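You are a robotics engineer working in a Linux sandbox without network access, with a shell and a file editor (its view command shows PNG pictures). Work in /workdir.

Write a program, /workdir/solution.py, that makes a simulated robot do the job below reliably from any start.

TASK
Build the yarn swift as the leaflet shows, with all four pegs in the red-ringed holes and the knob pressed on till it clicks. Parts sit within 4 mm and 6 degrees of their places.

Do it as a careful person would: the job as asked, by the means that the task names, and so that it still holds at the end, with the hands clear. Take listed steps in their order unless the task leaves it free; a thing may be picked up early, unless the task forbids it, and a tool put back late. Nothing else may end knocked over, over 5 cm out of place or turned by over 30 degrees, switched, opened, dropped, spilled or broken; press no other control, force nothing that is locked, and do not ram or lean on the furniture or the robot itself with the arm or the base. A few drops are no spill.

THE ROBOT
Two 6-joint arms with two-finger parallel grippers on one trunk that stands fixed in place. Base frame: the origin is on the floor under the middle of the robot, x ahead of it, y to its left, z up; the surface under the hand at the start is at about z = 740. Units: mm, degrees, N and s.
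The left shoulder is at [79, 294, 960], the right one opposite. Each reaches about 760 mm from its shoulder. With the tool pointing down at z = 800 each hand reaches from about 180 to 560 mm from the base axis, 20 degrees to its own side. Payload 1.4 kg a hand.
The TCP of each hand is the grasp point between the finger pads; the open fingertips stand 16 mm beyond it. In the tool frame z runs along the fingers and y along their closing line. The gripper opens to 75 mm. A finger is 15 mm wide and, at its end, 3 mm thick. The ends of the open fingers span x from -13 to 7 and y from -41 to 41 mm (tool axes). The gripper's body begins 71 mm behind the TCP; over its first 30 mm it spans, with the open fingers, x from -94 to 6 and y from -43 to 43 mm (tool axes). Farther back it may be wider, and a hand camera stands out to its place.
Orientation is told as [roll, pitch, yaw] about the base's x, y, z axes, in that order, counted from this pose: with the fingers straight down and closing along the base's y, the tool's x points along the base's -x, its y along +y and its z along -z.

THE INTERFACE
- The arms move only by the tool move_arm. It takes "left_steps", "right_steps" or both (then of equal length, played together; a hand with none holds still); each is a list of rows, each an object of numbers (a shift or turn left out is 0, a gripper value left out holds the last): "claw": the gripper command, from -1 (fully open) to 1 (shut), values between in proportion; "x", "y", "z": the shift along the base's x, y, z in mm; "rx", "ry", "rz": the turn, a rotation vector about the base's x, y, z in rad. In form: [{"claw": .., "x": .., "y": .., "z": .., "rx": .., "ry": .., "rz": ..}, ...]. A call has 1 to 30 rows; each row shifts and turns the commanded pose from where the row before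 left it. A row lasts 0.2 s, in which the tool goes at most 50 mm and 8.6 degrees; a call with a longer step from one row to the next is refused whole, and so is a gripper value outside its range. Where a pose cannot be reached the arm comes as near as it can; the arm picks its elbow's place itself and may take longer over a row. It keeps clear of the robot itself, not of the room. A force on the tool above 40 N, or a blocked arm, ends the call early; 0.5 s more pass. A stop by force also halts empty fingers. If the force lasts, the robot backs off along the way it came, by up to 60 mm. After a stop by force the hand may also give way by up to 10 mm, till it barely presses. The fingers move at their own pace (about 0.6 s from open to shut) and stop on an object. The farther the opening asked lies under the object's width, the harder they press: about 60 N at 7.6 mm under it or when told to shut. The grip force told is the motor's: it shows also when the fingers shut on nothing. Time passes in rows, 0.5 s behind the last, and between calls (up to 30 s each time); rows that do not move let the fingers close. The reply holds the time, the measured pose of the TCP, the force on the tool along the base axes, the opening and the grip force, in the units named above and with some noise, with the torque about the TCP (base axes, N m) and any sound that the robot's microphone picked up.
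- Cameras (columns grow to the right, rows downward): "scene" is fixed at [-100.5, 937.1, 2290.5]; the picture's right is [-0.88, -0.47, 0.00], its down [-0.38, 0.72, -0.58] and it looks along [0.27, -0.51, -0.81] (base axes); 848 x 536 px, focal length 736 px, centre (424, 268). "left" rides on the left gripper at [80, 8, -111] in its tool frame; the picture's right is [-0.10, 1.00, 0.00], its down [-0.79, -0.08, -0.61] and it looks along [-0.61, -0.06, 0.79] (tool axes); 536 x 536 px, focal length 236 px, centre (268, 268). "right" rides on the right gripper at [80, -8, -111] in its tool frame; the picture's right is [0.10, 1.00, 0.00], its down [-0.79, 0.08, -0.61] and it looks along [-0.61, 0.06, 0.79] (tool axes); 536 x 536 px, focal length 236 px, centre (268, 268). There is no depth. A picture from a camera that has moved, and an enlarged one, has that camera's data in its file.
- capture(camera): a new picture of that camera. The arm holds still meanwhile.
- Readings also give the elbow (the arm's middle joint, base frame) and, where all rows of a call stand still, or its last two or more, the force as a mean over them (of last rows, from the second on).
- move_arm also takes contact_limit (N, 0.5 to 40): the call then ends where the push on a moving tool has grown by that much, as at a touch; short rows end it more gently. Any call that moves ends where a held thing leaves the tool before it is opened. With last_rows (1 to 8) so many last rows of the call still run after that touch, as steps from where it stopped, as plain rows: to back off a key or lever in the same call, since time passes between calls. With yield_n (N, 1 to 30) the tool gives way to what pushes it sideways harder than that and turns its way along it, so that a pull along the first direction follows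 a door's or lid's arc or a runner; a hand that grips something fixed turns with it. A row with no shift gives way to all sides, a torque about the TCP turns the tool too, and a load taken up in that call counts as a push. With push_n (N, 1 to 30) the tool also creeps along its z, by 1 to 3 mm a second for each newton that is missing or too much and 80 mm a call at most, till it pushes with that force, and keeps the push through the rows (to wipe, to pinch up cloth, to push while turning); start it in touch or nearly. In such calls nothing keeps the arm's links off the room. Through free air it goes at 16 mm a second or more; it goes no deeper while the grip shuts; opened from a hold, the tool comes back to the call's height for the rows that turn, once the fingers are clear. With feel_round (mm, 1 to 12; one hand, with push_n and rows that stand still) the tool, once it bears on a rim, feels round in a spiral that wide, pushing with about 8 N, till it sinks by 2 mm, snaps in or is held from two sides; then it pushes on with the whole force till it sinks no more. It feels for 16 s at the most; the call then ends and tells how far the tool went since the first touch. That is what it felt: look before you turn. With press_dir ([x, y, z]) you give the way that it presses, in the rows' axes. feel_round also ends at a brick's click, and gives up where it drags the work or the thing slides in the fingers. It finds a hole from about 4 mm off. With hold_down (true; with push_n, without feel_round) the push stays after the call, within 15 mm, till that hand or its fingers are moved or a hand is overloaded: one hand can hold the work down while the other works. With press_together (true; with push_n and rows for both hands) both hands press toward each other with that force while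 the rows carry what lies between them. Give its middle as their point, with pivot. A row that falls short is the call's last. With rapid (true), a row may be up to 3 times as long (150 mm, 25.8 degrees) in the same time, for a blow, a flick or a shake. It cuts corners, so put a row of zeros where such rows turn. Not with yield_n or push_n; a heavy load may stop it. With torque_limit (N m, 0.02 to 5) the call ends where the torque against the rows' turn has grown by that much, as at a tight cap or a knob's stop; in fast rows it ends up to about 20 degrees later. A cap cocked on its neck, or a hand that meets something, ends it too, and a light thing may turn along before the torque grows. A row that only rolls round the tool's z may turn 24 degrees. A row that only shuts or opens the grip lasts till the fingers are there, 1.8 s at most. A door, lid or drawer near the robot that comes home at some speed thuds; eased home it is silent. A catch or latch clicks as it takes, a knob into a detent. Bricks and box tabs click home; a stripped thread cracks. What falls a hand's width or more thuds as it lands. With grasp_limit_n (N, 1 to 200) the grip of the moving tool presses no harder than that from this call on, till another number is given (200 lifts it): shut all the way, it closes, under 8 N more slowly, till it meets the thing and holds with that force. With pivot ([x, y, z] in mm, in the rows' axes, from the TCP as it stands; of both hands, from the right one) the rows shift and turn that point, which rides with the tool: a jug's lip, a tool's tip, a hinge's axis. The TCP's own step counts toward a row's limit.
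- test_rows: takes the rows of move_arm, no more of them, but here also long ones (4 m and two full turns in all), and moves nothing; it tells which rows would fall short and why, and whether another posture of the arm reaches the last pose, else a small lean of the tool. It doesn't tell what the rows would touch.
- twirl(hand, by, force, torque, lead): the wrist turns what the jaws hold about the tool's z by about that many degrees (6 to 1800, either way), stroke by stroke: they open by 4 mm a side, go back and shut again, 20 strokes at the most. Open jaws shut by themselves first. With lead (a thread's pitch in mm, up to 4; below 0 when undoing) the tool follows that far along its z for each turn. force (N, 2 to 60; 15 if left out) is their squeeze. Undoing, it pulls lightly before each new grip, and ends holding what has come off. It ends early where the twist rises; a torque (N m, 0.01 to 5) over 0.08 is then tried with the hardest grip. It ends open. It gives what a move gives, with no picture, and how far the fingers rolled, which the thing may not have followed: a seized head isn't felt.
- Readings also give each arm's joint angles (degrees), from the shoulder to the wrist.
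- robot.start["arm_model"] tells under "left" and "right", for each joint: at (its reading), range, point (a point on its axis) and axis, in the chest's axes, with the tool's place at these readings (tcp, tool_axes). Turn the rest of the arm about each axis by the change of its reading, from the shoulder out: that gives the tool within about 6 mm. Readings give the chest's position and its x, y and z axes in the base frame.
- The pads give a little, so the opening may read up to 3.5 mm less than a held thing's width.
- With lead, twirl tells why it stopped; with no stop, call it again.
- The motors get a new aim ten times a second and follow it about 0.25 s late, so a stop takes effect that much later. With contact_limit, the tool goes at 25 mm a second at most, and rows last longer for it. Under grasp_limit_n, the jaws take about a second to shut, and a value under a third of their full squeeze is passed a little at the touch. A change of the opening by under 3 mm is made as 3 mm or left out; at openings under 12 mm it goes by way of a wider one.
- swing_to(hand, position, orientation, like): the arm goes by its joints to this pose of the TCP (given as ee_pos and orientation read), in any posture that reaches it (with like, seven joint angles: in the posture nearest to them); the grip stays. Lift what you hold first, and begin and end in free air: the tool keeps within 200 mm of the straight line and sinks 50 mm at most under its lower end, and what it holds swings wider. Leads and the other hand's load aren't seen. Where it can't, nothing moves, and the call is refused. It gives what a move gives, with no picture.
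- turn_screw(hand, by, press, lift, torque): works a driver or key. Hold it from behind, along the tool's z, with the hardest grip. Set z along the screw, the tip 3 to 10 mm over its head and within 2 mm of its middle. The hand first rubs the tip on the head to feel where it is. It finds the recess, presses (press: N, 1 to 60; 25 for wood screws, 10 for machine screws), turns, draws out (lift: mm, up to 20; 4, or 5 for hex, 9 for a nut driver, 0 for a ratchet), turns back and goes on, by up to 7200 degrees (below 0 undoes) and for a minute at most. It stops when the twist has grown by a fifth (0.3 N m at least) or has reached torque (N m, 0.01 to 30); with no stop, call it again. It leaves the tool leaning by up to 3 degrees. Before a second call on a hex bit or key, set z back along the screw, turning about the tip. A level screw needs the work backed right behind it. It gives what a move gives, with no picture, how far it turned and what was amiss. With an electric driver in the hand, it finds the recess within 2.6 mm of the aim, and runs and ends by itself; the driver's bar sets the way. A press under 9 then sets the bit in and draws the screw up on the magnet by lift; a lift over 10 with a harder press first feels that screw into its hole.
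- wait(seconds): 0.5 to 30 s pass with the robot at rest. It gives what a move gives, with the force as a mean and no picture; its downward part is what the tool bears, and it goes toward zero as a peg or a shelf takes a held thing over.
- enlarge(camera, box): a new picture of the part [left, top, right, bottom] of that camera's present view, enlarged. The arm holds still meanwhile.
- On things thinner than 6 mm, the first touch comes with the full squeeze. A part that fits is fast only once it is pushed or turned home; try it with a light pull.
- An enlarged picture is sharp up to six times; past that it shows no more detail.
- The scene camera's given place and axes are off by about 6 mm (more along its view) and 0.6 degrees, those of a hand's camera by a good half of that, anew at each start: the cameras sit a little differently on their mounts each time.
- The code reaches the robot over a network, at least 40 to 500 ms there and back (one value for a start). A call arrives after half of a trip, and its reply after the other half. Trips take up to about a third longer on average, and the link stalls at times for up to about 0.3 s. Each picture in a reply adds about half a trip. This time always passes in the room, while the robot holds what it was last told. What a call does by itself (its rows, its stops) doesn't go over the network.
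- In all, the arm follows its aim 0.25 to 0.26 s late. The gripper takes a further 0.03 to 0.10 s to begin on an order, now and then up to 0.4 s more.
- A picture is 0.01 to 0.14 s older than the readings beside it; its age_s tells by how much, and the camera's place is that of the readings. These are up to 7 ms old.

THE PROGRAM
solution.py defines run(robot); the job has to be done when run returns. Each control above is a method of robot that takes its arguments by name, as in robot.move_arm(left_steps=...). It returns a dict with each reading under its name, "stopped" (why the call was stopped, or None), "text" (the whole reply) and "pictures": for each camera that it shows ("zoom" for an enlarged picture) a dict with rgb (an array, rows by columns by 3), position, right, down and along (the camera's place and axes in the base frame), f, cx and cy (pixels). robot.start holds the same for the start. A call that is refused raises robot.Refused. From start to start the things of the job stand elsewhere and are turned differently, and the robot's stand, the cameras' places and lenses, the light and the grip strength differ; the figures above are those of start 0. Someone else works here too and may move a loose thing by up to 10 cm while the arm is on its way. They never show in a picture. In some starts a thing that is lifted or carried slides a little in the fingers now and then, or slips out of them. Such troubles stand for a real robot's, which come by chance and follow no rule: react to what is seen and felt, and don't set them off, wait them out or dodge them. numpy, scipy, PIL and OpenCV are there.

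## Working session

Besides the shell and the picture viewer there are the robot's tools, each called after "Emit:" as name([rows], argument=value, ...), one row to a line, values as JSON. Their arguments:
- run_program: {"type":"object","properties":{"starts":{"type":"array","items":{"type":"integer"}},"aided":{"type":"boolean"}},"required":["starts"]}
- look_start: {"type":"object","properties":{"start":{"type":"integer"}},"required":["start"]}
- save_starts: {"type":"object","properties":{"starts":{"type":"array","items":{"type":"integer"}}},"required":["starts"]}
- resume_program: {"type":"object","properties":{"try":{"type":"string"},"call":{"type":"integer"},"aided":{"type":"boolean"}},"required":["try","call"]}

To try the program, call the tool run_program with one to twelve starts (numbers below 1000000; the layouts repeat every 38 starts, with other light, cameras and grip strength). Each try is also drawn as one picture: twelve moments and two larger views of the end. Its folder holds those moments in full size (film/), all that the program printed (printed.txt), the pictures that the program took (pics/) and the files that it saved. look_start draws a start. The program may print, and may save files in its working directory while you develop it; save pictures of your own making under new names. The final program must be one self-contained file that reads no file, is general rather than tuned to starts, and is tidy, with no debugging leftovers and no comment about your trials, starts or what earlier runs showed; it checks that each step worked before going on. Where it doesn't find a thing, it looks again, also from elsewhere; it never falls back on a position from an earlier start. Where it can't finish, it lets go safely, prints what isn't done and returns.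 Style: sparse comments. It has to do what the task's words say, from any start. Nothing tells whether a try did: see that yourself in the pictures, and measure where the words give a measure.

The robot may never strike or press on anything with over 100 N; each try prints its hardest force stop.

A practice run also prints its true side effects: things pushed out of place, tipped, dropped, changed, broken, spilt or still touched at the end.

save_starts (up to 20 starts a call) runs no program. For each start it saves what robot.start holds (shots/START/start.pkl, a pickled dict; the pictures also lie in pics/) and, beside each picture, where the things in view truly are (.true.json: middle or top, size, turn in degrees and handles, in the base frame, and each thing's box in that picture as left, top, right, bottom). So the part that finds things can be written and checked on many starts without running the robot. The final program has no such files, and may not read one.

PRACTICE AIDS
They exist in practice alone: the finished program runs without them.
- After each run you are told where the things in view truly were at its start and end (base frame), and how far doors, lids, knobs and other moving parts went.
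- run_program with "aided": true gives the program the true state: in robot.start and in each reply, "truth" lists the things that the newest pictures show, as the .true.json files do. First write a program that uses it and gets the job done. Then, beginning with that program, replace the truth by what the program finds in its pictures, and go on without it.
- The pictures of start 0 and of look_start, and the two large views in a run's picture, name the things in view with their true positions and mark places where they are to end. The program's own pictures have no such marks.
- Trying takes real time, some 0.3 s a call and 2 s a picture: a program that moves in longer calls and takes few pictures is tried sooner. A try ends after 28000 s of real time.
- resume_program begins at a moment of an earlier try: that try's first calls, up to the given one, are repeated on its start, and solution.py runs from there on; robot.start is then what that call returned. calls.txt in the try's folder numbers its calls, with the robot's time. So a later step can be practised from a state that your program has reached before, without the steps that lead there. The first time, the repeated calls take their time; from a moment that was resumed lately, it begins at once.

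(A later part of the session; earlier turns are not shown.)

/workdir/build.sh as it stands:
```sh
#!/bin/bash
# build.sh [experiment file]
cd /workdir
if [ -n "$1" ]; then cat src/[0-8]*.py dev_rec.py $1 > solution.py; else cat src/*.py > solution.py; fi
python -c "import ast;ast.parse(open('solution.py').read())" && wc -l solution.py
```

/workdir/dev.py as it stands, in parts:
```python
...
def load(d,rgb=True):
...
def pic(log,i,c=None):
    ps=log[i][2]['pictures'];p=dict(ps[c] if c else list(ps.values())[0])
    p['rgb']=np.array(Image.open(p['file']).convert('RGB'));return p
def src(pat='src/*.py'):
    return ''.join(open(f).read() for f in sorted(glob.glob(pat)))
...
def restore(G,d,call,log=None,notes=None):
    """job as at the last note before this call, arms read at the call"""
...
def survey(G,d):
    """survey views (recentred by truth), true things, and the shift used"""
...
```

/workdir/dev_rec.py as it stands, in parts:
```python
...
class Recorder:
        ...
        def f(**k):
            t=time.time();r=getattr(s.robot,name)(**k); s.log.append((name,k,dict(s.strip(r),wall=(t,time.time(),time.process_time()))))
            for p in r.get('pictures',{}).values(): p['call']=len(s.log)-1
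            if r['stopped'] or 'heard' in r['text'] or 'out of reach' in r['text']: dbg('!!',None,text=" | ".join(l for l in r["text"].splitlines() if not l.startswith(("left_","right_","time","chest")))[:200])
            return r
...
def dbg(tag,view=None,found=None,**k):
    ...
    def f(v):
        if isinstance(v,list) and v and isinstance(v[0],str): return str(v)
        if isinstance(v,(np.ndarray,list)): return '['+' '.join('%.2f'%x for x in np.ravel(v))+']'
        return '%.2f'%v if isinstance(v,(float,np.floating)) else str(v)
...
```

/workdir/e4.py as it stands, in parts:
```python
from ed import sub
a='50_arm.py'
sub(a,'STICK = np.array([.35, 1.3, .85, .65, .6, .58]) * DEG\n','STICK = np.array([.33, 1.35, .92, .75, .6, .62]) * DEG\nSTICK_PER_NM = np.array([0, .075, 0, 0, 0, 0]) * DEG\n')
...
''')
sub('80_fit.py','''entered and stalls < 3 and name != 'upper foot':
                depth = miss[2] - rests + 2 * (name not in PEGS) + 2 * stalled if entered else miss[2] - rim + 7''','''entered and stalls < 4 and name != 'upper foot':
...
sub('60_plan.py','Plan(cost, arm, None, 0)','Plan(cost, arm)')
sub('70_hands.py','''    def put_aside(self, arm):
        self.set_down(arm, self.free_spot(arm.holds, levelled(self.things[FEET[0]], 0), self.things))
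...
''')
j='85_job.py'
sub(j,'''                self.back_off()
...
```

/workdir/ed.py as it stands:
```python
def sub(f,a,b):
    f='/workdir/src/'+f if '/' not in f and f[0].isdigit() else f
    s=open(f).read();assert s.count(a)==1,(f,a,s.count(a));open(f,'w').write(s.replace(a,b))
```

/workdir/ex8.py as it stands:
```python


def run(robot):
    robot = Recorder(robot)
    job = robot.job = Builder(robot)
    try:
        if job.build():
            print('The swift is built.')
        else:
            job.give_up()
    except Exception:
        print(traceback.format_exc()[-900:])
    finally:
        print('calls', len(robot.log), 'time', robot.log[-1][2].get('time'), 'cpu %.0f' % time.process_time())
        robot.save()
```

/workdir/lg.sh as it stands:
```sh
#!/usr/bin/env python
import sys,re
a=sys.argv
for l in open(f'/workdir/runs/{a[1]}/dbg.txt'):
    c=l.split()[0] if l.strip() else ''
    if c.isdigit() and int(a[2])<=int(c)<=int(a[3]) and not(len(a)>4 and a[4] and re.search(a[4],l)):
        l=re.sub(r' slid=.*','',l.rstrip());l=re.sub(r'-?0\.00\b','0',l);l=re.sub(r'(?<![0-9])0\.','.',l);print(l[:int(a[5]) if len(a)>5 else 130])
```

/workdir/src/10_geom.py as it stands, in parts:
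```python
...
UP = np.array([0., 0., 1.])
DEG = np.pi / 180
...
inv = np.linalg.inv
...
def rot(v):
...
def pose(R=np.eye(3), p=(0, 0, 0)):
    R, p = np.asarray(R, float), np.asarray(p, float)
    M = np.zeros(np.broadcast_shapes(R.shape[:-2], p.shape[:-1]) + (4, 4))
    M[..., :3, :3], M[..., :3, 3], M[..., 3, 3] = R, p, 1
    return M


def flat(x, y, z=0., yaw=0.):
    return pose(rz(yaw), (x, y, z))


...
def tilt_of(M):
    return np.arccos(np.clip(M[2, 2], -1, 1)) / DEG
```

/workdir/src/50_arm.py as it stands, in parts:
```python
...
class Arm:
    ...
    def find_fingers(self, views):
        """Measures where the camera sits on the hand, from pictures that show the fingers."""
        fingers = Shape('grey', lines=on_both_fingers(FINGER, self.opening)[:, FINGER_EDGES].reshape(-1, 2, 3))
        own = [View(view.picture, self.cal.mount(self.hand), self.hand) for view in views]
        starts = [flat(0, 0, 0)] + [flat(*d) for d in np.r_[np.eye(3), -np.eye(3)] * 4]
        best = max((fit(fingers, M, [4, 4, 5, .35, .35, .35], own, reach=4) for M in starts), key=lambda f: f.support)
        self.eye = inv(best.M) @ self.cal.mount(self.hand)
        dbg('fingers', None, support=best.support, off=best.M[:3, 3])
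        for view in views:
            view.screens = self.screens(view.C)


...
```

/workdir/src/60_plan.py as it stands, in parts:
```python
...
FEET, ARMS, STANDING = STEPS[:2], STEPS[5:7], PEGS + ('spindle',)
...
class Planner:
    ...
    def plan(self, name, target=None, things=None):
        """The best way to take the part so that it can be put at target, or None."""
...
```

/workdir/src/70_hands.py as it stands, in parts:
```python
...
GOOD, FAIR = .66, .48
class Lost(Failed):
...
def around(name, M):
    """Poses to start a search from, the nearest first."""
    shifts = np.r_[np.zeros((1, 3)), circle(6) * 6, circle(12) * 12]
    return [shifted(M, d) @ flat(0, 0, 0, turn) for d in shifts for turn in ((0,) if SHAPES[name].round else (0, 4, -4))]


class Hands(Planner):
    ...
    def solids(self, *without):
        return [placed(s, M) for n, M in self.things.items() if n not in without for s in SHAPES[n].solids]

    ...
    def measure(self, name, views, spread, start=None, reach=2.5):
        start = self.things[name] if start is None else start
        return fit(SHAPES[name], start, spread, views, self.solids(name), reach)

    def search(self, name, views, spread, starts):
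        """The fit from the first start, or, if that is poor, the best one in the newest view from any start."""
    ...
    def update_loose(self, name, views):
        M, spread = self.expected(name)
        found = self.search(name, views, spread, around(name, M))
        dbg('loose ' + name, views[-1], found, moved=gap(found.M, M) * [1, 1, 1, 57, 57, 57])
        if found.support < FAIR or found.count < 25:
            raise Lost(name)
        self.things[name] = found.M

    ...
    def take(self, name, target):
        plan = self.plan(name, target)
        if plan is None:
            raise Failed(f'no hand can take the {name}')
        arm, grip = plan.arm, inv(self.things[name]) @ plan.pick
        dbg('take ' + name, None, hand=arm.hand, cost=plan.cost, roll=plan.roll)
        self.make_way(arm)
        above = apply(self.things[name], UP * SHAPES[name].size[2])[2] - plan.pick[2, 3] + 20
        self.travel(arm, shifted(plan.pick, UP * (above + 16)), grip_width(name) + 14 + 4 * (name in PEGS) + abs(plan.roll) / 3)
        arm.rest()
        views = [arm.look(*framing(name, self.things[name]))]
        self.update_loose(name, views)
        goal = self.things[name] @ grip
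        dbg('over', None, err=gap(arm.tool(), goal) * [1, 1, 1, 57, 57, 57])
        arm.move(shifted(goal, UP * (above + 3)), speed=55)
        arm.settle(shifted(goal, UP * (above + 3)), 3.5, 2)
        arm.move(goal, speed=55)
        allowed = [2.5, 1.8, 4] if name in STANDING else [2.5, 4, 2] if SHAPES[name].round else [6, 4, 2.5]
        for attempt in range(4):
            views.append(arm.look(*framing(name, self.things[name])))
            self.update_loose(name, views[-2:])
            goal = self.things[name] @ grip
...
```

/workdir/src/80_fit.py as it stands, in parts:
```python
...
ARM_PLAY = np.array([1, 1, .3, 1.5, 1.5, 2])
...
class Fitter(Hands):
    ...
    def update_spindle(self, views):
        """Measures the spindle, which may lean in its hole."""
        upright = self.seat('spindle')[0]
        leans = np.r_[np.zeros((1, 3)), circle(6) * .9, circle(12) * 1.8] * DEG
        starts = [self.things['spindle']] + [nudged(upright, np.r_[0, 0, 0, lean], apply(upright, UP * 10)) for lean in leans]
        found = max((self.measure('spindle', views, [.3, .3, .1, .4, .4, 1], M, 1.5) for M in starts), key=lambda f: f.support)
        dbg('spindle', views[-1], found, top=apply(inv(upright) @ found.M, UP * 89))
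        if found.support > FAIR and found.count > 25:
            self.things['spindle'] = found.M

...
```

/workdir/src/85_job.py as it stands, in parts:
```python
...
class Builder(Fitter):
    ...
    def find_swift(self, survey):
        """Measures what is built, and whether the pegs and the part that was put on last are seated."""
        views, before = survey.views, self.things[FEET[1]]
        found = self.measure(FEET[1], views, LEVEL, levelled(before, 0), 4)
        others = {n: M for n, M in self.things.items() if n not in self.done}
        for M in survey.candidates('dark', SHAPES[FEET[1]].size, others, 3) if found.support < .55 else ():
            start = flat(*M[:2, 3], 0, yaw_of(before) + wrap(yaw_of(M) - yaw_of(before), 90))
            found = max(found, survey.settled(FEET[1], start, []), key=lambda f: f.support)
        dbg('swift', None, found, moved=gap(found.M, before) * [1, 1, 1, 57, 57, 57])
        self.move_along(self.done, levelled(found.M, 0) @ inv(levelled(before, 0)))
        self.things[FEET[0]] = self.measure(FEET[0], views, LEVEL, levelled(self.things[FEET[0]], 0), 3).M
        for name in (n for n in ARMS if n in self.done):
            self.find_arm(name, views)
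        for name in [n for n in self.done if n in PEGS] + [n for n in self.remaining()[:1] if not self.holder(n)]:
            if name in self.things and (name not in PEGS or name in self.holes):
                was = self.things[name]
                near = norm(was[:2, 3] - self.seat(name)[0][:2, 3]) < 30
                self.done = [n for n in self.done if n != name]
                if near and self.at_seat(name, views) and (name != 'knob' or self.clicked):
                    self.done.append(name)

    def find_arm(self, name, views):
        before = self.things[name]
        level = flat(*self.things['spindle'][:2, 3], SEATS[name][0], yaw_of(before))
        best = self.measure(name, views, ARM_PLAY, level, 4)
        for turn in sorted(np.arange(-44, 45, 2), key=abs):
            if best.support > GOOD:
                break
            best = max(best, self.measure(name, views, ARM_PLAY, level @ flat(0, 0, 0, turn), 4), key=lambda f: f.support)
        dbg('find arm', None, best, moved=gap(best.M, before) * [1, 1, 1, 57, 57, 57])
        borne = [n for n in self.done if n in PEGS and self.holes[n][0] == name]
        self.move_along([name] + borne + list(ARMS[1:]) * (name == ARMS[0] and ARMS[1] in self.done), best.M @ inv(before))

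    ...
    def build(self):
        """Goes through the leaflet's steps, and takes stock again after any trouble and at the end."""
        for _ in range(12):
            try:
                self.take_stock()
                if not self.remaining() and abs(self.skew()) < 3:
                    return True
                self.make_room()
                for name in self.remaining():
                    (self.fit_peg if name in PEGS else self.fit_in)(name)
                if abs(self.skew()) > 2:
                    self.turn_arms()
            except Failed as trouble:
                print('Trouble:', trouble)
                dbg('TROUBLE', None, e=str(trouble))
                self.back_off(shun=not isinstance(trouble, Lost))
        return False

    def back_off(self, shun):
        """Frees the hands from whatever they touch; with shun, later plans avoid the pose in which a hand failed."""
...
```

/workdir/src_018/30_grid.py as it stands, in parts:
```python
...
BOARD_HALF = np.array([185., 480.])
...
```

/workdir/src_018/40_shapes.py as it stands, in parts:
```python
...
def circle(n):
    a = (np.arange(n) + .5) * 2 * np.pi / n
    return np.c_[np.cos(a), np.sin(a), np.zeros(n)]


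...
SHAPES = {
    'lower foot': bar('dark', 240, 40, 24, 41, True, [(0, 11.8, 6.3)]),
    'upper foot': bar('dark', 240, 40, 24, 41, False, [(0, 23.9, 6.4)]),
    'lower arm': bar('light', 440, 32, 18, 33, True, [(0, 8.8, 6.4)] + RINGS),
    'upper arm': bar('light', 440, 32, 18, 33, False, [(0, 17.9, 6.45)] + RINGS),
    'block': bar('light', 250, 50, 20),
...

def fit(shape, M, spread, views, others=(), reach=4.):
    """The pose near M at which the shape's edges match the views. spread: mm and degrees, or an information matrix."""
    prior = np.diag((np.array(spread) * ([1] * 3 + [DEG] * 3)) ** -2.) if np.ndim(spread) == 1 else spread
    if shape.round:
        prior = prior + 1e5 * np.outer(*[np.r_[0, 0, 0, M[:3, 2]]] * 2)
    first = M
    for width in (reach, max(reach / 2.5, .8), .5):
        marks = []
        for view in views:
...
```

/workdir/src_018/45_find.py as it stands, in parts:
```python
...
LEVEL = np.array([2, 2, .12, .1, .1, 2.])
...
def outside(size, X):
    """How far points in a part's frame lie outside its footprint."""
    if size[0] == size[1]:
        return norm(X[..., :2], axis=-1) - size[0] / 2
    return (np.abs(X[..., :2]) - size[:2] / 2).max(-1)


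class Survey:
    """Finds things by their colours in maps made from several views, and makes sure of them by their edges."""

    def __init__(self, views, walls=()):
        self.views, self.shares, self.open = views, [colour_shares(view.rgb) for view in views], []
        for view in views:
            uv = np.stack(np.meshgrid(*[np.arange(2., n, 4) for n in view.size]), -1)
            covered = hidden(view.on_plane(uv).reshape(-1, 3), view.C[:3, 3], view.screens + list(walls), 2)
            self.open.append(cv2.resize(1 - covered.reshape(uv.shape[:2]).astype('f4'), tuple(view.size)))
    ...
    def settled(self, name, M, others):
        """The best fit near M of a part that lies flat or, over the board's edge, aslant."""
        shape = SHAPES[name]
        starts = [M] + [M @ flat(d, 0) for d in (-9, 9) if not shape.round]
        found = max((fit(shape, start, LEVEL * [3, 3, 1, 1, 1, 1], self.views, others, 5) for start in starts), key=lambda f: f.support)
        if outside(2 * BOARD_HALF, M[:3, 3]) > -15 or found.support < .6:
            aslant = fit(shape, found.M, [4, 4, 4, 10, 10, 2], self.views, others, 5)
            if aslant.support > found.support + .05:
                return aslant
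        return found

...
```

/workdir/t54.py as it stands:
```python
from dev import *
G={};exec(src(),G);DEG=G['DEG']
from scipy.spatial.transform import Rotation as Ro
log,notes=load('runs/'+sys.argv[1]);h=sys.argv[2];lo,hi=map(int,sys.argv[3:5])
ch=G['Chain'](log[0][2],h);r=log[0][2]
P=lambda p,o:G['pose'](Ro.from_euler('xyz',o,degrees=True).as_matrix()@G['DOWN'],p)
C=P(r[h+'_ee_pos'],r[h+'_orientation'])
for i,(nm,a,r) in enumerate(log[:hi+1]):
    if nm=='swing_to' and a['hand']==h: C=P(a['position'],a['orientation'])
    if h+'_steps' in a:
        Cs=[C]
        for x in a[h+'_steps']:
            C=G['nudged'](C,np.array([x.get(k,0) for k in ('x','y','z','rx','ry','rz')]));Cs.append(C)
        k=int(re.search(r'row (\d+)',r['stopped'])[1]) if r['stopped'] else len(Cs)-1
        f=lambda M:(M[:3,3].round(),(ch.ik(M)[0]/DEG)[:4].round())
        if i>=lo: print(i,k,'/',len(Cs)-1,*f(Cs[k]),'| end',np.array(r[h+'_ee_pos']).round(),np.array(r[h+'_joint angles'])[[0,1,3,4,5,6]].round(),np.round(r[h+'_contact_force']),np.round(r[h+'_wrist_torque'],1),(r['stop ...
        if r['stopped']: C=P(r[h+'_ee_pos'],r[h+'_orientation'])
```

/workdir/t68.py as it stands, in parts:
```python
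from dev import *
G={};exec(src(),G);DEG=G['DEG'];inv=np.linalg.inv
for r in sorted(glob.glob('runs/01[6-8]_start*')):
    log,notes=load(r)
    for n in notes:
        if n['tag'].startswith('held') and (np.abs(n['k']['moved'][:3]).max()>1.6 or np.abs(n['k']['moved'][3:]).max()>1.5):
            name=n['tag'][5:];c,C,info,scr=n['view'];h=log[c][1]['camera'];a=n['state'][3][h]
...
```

View /workdir/pics/c.png

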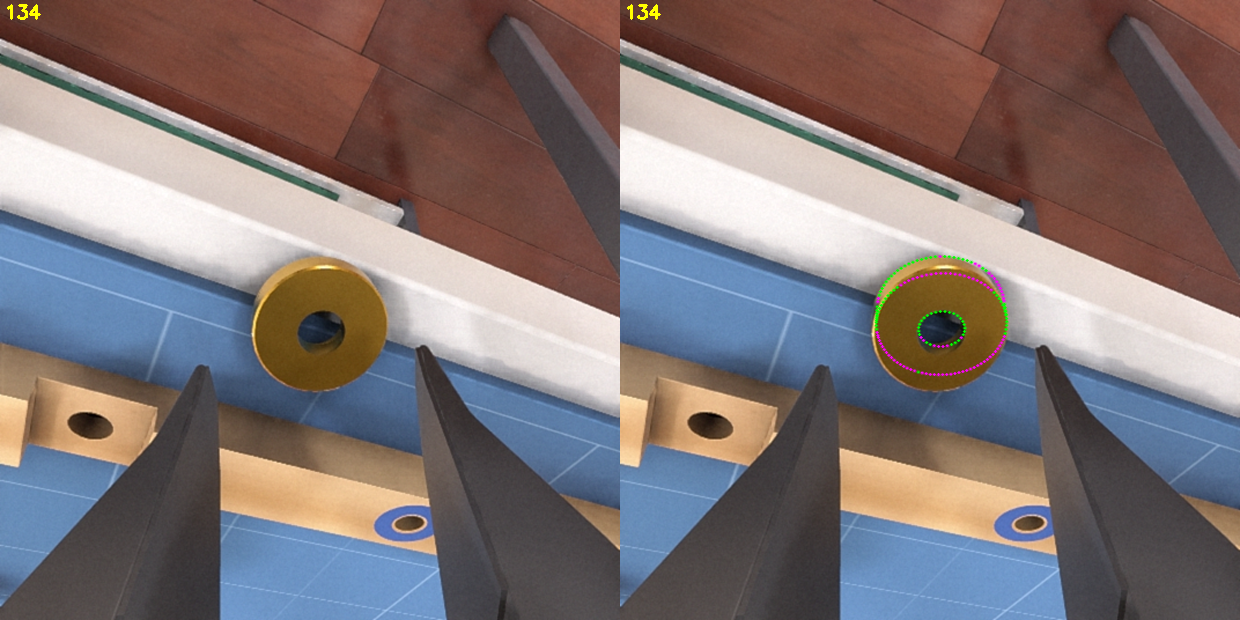

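```bash
cd /workdir && python - <<'E'
from ed import sub
sub('45_find.py','''class Survey:''','''def aslant(shape, found, views, others):
    """A fit that lets the part lean on the board's edge or on another part, if that is clearly better than found."""
    leans = np.r_[np.zeros((1, 3)), circle(6) * 10 / shape.size[[1, 0, 2]]]
    best = best_fit(fit(shape, found.M @ pose(rot(lean), UP * 2), [4, 4, 4, 8, 8, 2], views, others) for lean in leans)
    return best if best.support > max(found.support + .05, .6) else found


class Survey:''')
sub('45_find.py','''        found = max((fit(shape, start, LEVEL * [3, 3, 1, 1, 1, 1], self.views, others, 5) for start in starts), key=lambda f: f.support)
        if outside(2 * BOARD_HALF, M[:3, 3]) > -15 or found.support < .6:
            aslant = fit(shape, found.M, [4, 4, 4, 10, 10, 2], self.views, others, 5)
            if aslant.support > found.support + .05:
                return aslant
        return found''','''        found = best_fit(fit(shape, start, LEVEL * [3, 3, 1, 1, 1, 1], self.views, others, 5) for start in starts)
        if found.support > .25 and (outside(2 * BOARD_HALF, M[:3, 3]) > -15 or found.support < .6):
            return aslant(shape, found, self.views, others)
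        return found''')
sub('40_shapes.py','''def fit(shape, M, spread''','''def best_fit(fits):
    return max(fits, key=lambda found: found.support)


def fit(shape, M, spread''')
sub('70_hands.py','''        found = self.search(name, views, spread, around(name, M))
        dbg('loose''','''        found = self.search(name, views, spread, around(name, M))
        if found.support < GOOD and name not in STANDING:
            found = aslant(SHAPES[name], found, views, self.solids(name))
        dbg('loose''')
sub('50_arm.py',"best = max((fit(fingers, M, [4, 4, 5, .35, .35, .35], own, reach=4) for M in starts), key=lambda f: f.support)","best = best_fit(fit(fingers, M, [4, 4, 5, .35, .35, .35], own) for M in starts)")
sub('80_fit.py',"found = max((self.measure('spindle', views, [.3, .3, .1, .4, .4, 1], M, 1.5) for M in starts), key=lambda f: f.support)","found = best_fit(self.measure('spindle', views, [.3, .3, .1, .4, .4, 1], M, 1.5) for M in starts)")
sub('85_job.py',"found = max(found, survey.settled(FEET[1], start, []), key=lambda f: f.support)","found = best_fit([found, survey.settled(FEET[1], start, [])])")
sub('85_job.py',"best = max(best, self.measure(name, views, ARM_PLAY, level @ flat(0, 0, 0, turn), 4), key=lambda f: f.support)","best = best_fit([best, self.measure(name, views, ARM_PLAY, level @ flat(0, 0, 0, turn), 4)])")
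sub('85_job.py','''        for _ in range(12):
            try:''','''        troubles = []
        for _ in range(12):
            try:''')
sub('85_job.py','''                self.back_off(shun=not isinstance(trouble, Lost))''','''                self.back_off(shun=not isinstance(trouble, Lost) or str(trouble) in troubles)
                troubles.append(str(trouble))''')
E
cat > t75.py <<'E'
from dev import *
G={'dbg':lambda t,v=None,f=None,**k:print(t,f and round(f.support,2),k)};exec(src(),G);DEG=G['DEG']
d,c,name=sys.argv[1],int(sys.argv[2]),sys.argv[3]
log,notes=load('runs/'+d);j=restore(G,d,c,log,notes)
n=[n for n in notes if 'view' in n and n['view'][0]==c][0];_,C,info,scr=n['view']
v=G['View'](pic(log,c),C,'left');v.screens=scr
t=time.time();j.update_loose(name,[v]);print(time.time()-t,G['tilt_of'](j.things[name]),j.things[name][:3,3])
E
python t75.py 023_start38 134 ring; cat src/10_geom.py src/30_grid.py
```

```text
loose ring 0.78 {'moved': array([  0.62,   2.26,   5.79,   2.22, -16.7 ,  -1.87])}
0.8742547035217285 16.92926828784036 [-187.33  287.06   -0.21]
"""Builds the yarn swift. Lengths are mm in the frame of the board's printed grid, z = 0 on its top."""
import contextlib
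import itertools

import cv2
import numpy as np
from scipy.spatial import ConvexHull
from scipy.spatial.transform import Rotation

HANDS = ('left', 'right')
DOWN = np.diag([-1., 1., -1.])
UP = np.array([0., 0., 1.])
DEG = np.pi / 180
norm = np.linalg.norm
inv = np.linalg.inv


class Failed(Exception):
    pass


def rot(v):
    v = np.asarray(v, float)
    a = norm(v, axis=-1)[..., None, None] + 1e-12
    K = np.zeros(v.shape + (3,))
    K[..., [2, 0, 1], [1, 2, 0]] = v
    K = (K - np.swapaxes(K, -1, -2)) / a
    return np.eye(3) + np.sin(a) * K + (1 - np.cos(a)) * (K @ K)


def rotvec(R):
    return Rotation.from_matrix(R).as_rotvec()


def rz(deg):
    return rot(np.multiply.outer(deg, UP) * DEG)


def pose(R=np.eye(3), p=(0, 0, 0)):
    R, p = np.asarray(R, float), np.asarray(p, float)
    M = np.zeros(np.broadcast_shapes(R.shape[:-2], p.shape[:-1]) + (4, 4))
    M[..., :3, :3], M[..., :3, 3], M[..., 3, 3] = R, p, 1
    return M


def flat(x, y, z=0., yaw=0.):
    return pose(rz(yaw), (x, y, z))


def apply(M, X):
    X = np.asarray(X, float)
    if M.ndim == 2:
        return X @ M[:3, :3].T + M[:3, 3]
    return X @ np.swapaxes(M[..., :3, :3], -1, -2) + M[..., None, :3, 3]


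def shifted(M, d):
    return pose(M[..., :3, :3], M[..., :3, 3] + d)


def nudged(M, x, about=None):
    about = M[:3, 3] if about is None else about
    R = rot(x[3:6])
    return pose(R @ M[:3, :3], R @ (M[:3, 3] - about) + about + x[:3])


def gap(A, B):
    """Shift and turn that take pose B to pose A."""
    return np.concatenate([A[..., :3, 3] - B[..., :3, 3],
                           rotvec(A[..., :3, :3] @ np.swapaxes(B[..., :3, :3], -1, -2))], -1)


def dot(a, b):
    return (a * b).sum(-1)


def unit(v):
    return v / (norm(v, axis=-1, keepdims=True) + 1e-12)


def orthonormal(R):
    u, _, v = np.linalg.svd(R)
    return u @ v


def wrap(a, period=360.):
    return (a + period / 2) % period - period / 2


def yaw_of(M):
    return np.arctan2(M[..., 1, 0], M[..., 0, 0]) / DEG


def tilt_of(M):
    return np.arccos(np.clip(M[2, 2], -1, 1)) / DEG


GRID_LINE = np.array([25., 0.])
GRID_RIPPLE = np.array([[0, 0, 0], [-.31, .31, 0]])  # the print's lines lie a little off their even pitch
BOARD_HALF = np.array([185., 480.])


def blue_mask(rgb):
    r, g, b = np.moveaxis(rgb.astype('f4') + 4, -1, 0)
    return (b > 1.27 * r) & (g > 1.07 * r) & (b > 1.08 * g) & (b < 1.75 * g)


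def sample(image, uv):
    p = (uv.reshape(-1, 2) - .5).astype('f4')
    n = len(p)
    p = np.vstack([p, np.zeros((256 - n % 256, 2), 'f4')]).reshape(-1, 256, 2)
    out = cv2.remap(image, p[..., 0], p[..., 1], cv2.INTER_LINEAR, borderMode=cv2.BORDER_REPLICATE)
    return out.reshape((-1,) + image.shape[2:])[:n].reshape(uv.shape[:-1] + image.shape[2:])


class View:
    """A picture with its camera's pose C in the board's frame."""

    def __init__(self, picture, C, camera):
        self.picture, self.rgb, self.f, self.C, self.camera = picture, picture['rgb'], picture['f'], C, camera
        self.centre = np.array([picture['cx'], picture['cy']])
        self.size = np.array(self.rgb.shape[1::-1])
        self.info = self.tones = None
        self.screens = []

    def project(self, X):
        c = (np.asarray(X, float) - self.C[:3, 3]) @ self.C[:3, :3]
        return c[..., :2] / np.maximum(c[..., 2:], 1) * self.f + self.centre

    def depth(self, X):
        return (X - self.C[:3, 3]) @ self.C[:3, 2]

    def rays(self, uv):
        return np.concatenate([(uv - self.centre) / self.f, np.ones(uv.shape[:-1] + (1,))], -1)

    def on_plane(self, uv, z=0.):
        w = self.rays(uv) @ self.C[:3, :3].T
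        t = (z - self.C[2, 3]) / np.minimum(w[..., 2:], -1e-3)
        return self.C[:3, 3] + w * t

    def inside(self, uv, margin=0):
        return ((uv > margin) & (uv < self.size - margin)).all(-1)

    def line_points(self):
        """Points on thin light lines in blue surroundings, with their normals and contrast."""
        s = float(np.clip(.35 * self.f * max(.5, -self.C[2, 2]) / self.C[2, 3], 1, 3))
        g = cv2.GaussianBlur(np.log(self.rgb[..., :2].astype('f4').mean(-1) + 8), (0, 0), s)
        gx, gy, xx, yy, xy = [cv2.Sobel(g, -1, i, j, scale=k) for i, j, k in
                              ((1, 0, 1 / 8), (0, 1, 1 / 8), (2, 0, 1 / 4), (0, 2, 1 / 4), (1, 1, 1 / 4))]
        sxx, syy, sxy = [cv2.GaussianBlur(m, (0, 0), .7 * s) for m in (xx, yy, xy)]
        angle = np.arctan2(-2 * sxy, syy - sxx) / 2
        nx, ny = np.cos(angle), np.sin(angle)
        curve = xx * nx * nx + 2 * xy * nx * ny + yy * ny * ny
        t = -(gx * nx + gy * ny) / np.minimum(curve, -1e-9)
        blue = blue_mask(cv2.GaussianBlur(self.rgb, (0, 0), 1.5 * s))
        noise = 1.48 * np.median(np.abs(curve[blue])) if blue.any() else 1
        ok = blue & (np.abs(t) < .55) & (-curve > max(2.2 * noise, .004 / s ** 2))
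        n = np.c_[nx[ok], ny[ok]]
        uv = np.argwhere(ok)[:, ::-1] + .5 + n * t[ok][:, None]
        d, blue = 3 * s + .5, blue.astype('f4')
        left, right = sample(g, uv + n * d), sample(g, uv - n * d)
        height = sample(g, uv) - np.maximum(left, right)
        good = ((sample(blue, uv + n * (d + 1)) > .9) & (sample(blue, uv - n * (d + 1)) > .9) & (height > .01)
                & (np.abs(left - right) < height + .01) & self.inside(uv, d))
        return uv[good], n[good], height[good]

    def locate(self, wide=False):
        """Corrects the camera's pose by the grid lines; tells whether that worked."""
        uv, n, height = self.line_points()
        X = self.on_plane(uv)
        run = np.abs(self.on_plane(uv + n[:, ::-1] * [-1, 1]) - X)[:, :2]
        keep = (run.min(1) < .45 * run.max(1)) & (self.depth(X) < max(600, 2.2 * self.C[2, 3]))
        if keep.sum() < 60:
            return False
        rays, axis = self.rays(uv[keep]), run.argmin(1)[keep]
        strength = np.minimum(height[keep] / np.median(height[keep]), 1.5)
        C = self.coarse_pose(rays, axis, strength) if wide else self.C.copy()
        prior = np.diag([.02] * 3 + [300.] * 3) if wide else np.diag([.3] * 3 + [2e4] * 3)
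        first, each = C.copy(), np.arange(len(rays))
        for scale in [8, 8, 5, 5] * wide + [4, 3, 2, 2, 1, 1, .6, .4, .3, .3, .3]:
            w = rays @ C[:3, :3].T
            t = -C[2, 3] / np.minimum(w[:, 2], -1e-3)
            lever = w * t[:, None]
            place = C[axis, 3] + lever[each, axis] - GRID_LINE[axis]
            line = np.round(place / 50).astype(int)
            r = place - 50 * line - GRID_RIPPLE[axis, line % 3]
            G = np.eye(3)[axis]
            G[:, 2] = t * w[each, axis] / C[2, 3]
            J = np.c_[G, np.cross(lever, G)]
            sigma = np.hypot(.3 * norm(G, axis=1) * t / self.f, .04)
            weight = strength / (1 + (r / np.maximum(scale, 1.5 * sigma)) ** 2) ** 2 / sigma ** 2 / 8
            H = J.T @ (J * weight[:, None]) + prior
            C = nudged(C, -np.linalg.solve(H, J.T @ (weight * r) + prior @ gap(C, first)))
        on_line = np.abs(r) < np.maximum(.4, 2.5 * sigma)
        if on_line.mean() < .45 or min(on_line[axis == k].sum() for k in (0, 1)) < 25:
            return False
        self.C, self.info = C, H
        return True

    def coarse_pose(self, rays, axis, strength):
        pick = np.linspace(0, len(rays) - 1, 700).astype(int)
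        rays, axis, strength, C = rays[pick], axis[pick], strength[pick], self.C
        steps = np.arange(-7.5, 8, 2.5) * DEG * min(1, 400 / C[2, 3])
        Rs = rot(np.stack(np.meshgrid(steps, steps, steps), -1).reshape(-1, 3)) @ C[:3, :3]
        w = np.einsum('kij,nj->kni', Rs, rays)
        slope = np.where(axis == 0, w[..., 0], w[..., 1]) / np.maximum(-w[..., 2], .05)
        best = None
        for z in C[2, 3] + np.arange(-14, 15, 7):
            waves = np.exp(2j * np.pi * slope * z / 50) * strength
            sums = np.stack([waves[:, axis == k].sum(1) for k in (0, 1)], 1)
            k = np.abs(sums).sum(1).argmax()
            if best is None or np.abs(sums[k]).sum() > np.abs(best[0]).sum():
                best = sums[k], Rs[k], z
        xy = C[:2, 3] + wrap(GRID_LINE - np.angle(best[0]) * 25 / np.pi - C[:2, 3], 50)
        return pose(best[1], np.r_[xy, best[2]])
```

```bash
cd /workdir && python - <<'E'
from ed import sub
sub('70_hands.py','''        arm, grip = plan.arm, inv(self.things[name]) @ plan.pick
''','''        arm, grip, tilt = plan.arm, inv(self.things[name]) @ plan.pick, tilt_of(self.things[name])
''')
sub('70_hands.py','''        self.update_loose(name, views)
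        goal = self.things[name] @ grip
        dbg('over\'''','''        self.update_loose(name, views)
        if abs(tilt_of(self.things[name]) - tilt) > 6:
            raise Lost(name)
        goal = self.things[name] @ grip
        dbg('over\'''')
E
grep -l "left the tool" runs/*/dbg.txt; grep -l "slipped" runs/*/dbg.txt; for r in 016_start2 023_start43; do c=$(grep "left the tool" runs/$r/dbg.txt | head -1 | cut -d' ' -f1); echo $r $c; ./lg.sh $r $((c-8)) $c 'rest|loose|over' 110; grep -E "^[0-9]+ (still|candidate)" runs/$r/dbg.txt | awk -v c=$c '$1>c && $1<c+30' | grep cand | cut -c1-100; done; python t54.py 023_start43 right 29 33; python t68.py 2>&1 | tail -30 | cut -c1-170
```

```text
runs/016_start2/dbg.txt
runs/021_start23/dbg.txt
runs/023_start43/dbg.txt
016_start2 99
95 at grip miss=[.04 -.62 -1.02 .07 .13 .08]
96 shut opening=39.60
97 gripped v97 sup .84/373 moved=[.52 -.01 -.02 0 -.30 -.15] grip=[47.30 -.13 1.56]
99 !! text=right joints allow a turn about the tool's z of: [170.0, -60.0] | stopped in row 4 (right hand): th
99 TROUBLE e=the right arm stopped short: stopped in row 4 (right hand): the held thing left the tool; the com
124 candidate upper foot at=[111.61 11.72 0.02] yaw=88.32 sup=0.81 score=0.81
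124 candidate upper foot at=[5.78 -502.50 -6.31] yaw=1.76 sup=0.37 score=0.37
124 candidate upper foot at=[-36.67 500.44 -6.00] yaw=0.22 sup=0.30 score=0.30
023_start43 32
26 at grip miss=[.71 2.32 1.26 -.35 .22 -.06]
27 shut opening=31.50
28 gripped v28 sup .85/262 moved=[-1.38 .06 -.01 .09 -.12 .23] grip=[32.18 -.34 18.31]
32 !! text=right joints allow a turn about the tool's z of: [70.0, -170.0] | heard: thud | stopped in row 8 (r
32 TROUBLE e=the right arm stopped short: stopped in row 8 (right hand): the held thing left the tool; the com
57 candidate upper arm at=[-97.86 -337.31 -0.00] yaw=101.98 sup=0.79 score=0.79
57 candidate upper arm at=[-85.68 -491.66 -6.00] yaw=93.85 sup=0.20 score=0.20
57 candidate upper arm at=[-49.95 -554.54 -6.00] yaw=102.08 sup=0.33 score=0.33
29 7 / 7 [ 366. -175.  805.] [ 29.  26. 114.  37.] | end [ 358. -178.  792.] [ 29.  28. 115.  36.  90. -59.] [-1. -1. -4.] [ 0. -0.  0.] 
30 10 / 10 [ 363. -181.  954.] [28. 14. 95. 69.] | end [ 359. -180.  941.] [ 28.  15.  96.  68.  90. -60.] [-1.  1. -4.] [ 0.1 -0.1 -0. ] 
31 30 / 30 [ 359. -453.  952.] [-32.  18.  90.  68.] | end [ 359. -451.  946.] [-32.  19.  90.  69.  90.  39.] [ 4. -2. -1.] [ 0. -0.  0.] 
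32 8 / 10 [ 339. -445.  799.] [-33.  28. 114.  38.] | end [ 343. -446.  818.] [-33.  25. 112.  41.  90.  44.] [1. 0. 3.] [ 0.  0. -0.]  the held thing left the 
016_start5 277 upper arm 0.68>0.83 [-3.   7.8 -3.8]
016_start6 212 lower arm 0.75>0.82 [-1.   2.3 -1. ]
017_start11 76 upper foot 0.72>0.83 [-1.3  3.5 -2. ]
017_start13 340 peg 3 0.67>0.71 [ 0.4 -1.7 -1.8]
017_start23 53 upper foot 0.64>0.83 [-2.   5.2 -2. ]
017_start23 179 spindle 0.61>0.66 [-5.2  3.3 -1.4]
017_start23 264 lower arm 0.67>0.81 [-1.8  5.4 -2.3]
017_start23 299 upper arm 0.70>0.83 [-1.6  5.3 -2.7]
017_start23 376 peg 2 0.75>0.79 [ 0.3 -1.1 -1. ]
017_start4 137 riser 0.15>0.22 [-6.4  7.1  2. ]
017_start4 139 riser 0.17>0.27 [ 1.4 -2.   3.1]
017_start4 146 riser 0.32>0.37 [ 1.2 -4.7 -4.1]
017_start4 155 riser 0.34>0.41 [ 0.6 -2.2 -2. ]
017_start4 160 riser 0.42>0.65 [-0.1  0.1 -0.1]
017_start6 78 upper foot 0.68>0.83 [-2.2  4.3 -2.7]
017_start6 132 upper foot 0.77>0.83 [-0.8  2.4 -0.1]
018_start10 214 upper arm 0.77>0.84 [-1.5  3.  -1.2]
018_start14 365 peg 1 0.67>0.79 [ 0.5 -1.7 -1.9]
018_start14 399 peg 2 0.75>0.80 [ 0.3 -1.3 -1. ]
018_start17 170 ring 0.65>0.69 [ 1.3 -2.   1.1]
018_start19 113 spindle 0.55>0.60 [-4.8 -3.5 -5.2]
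018_start19 156 spindle 0.58>0.62 [3.8 4.  4.9]
018_start19 159 spindle 0.57>0.62 [-4.7 -4.3 -5.6]
018_start19 161 spindle 0.61>0.65 [4.7 3.8 5.3]
018_start19 168 spindle 0.56>0.61 [-2.5  1.1 -1. ]
018_start19 174 spindle 0.55>0.61 [-4.4 -2.5 -4.3]
018_start19 366 peg 1 0.70>0.81 [ 0.5 -1.7  0.2]
018_start19 400 peg 2 0.65>0.70 [-2.8  1.6 -2.2]
018_start21 71 upper foot 0.73>0.85 [-1.3  2.8 -1.2]
018_start8 187 ring 0.72>0.75 [ 1.5 -2.1  1.3]
```

```bash
cd /workdir && ./build.sh ex8.py
```

```text
2149 solution.py
```

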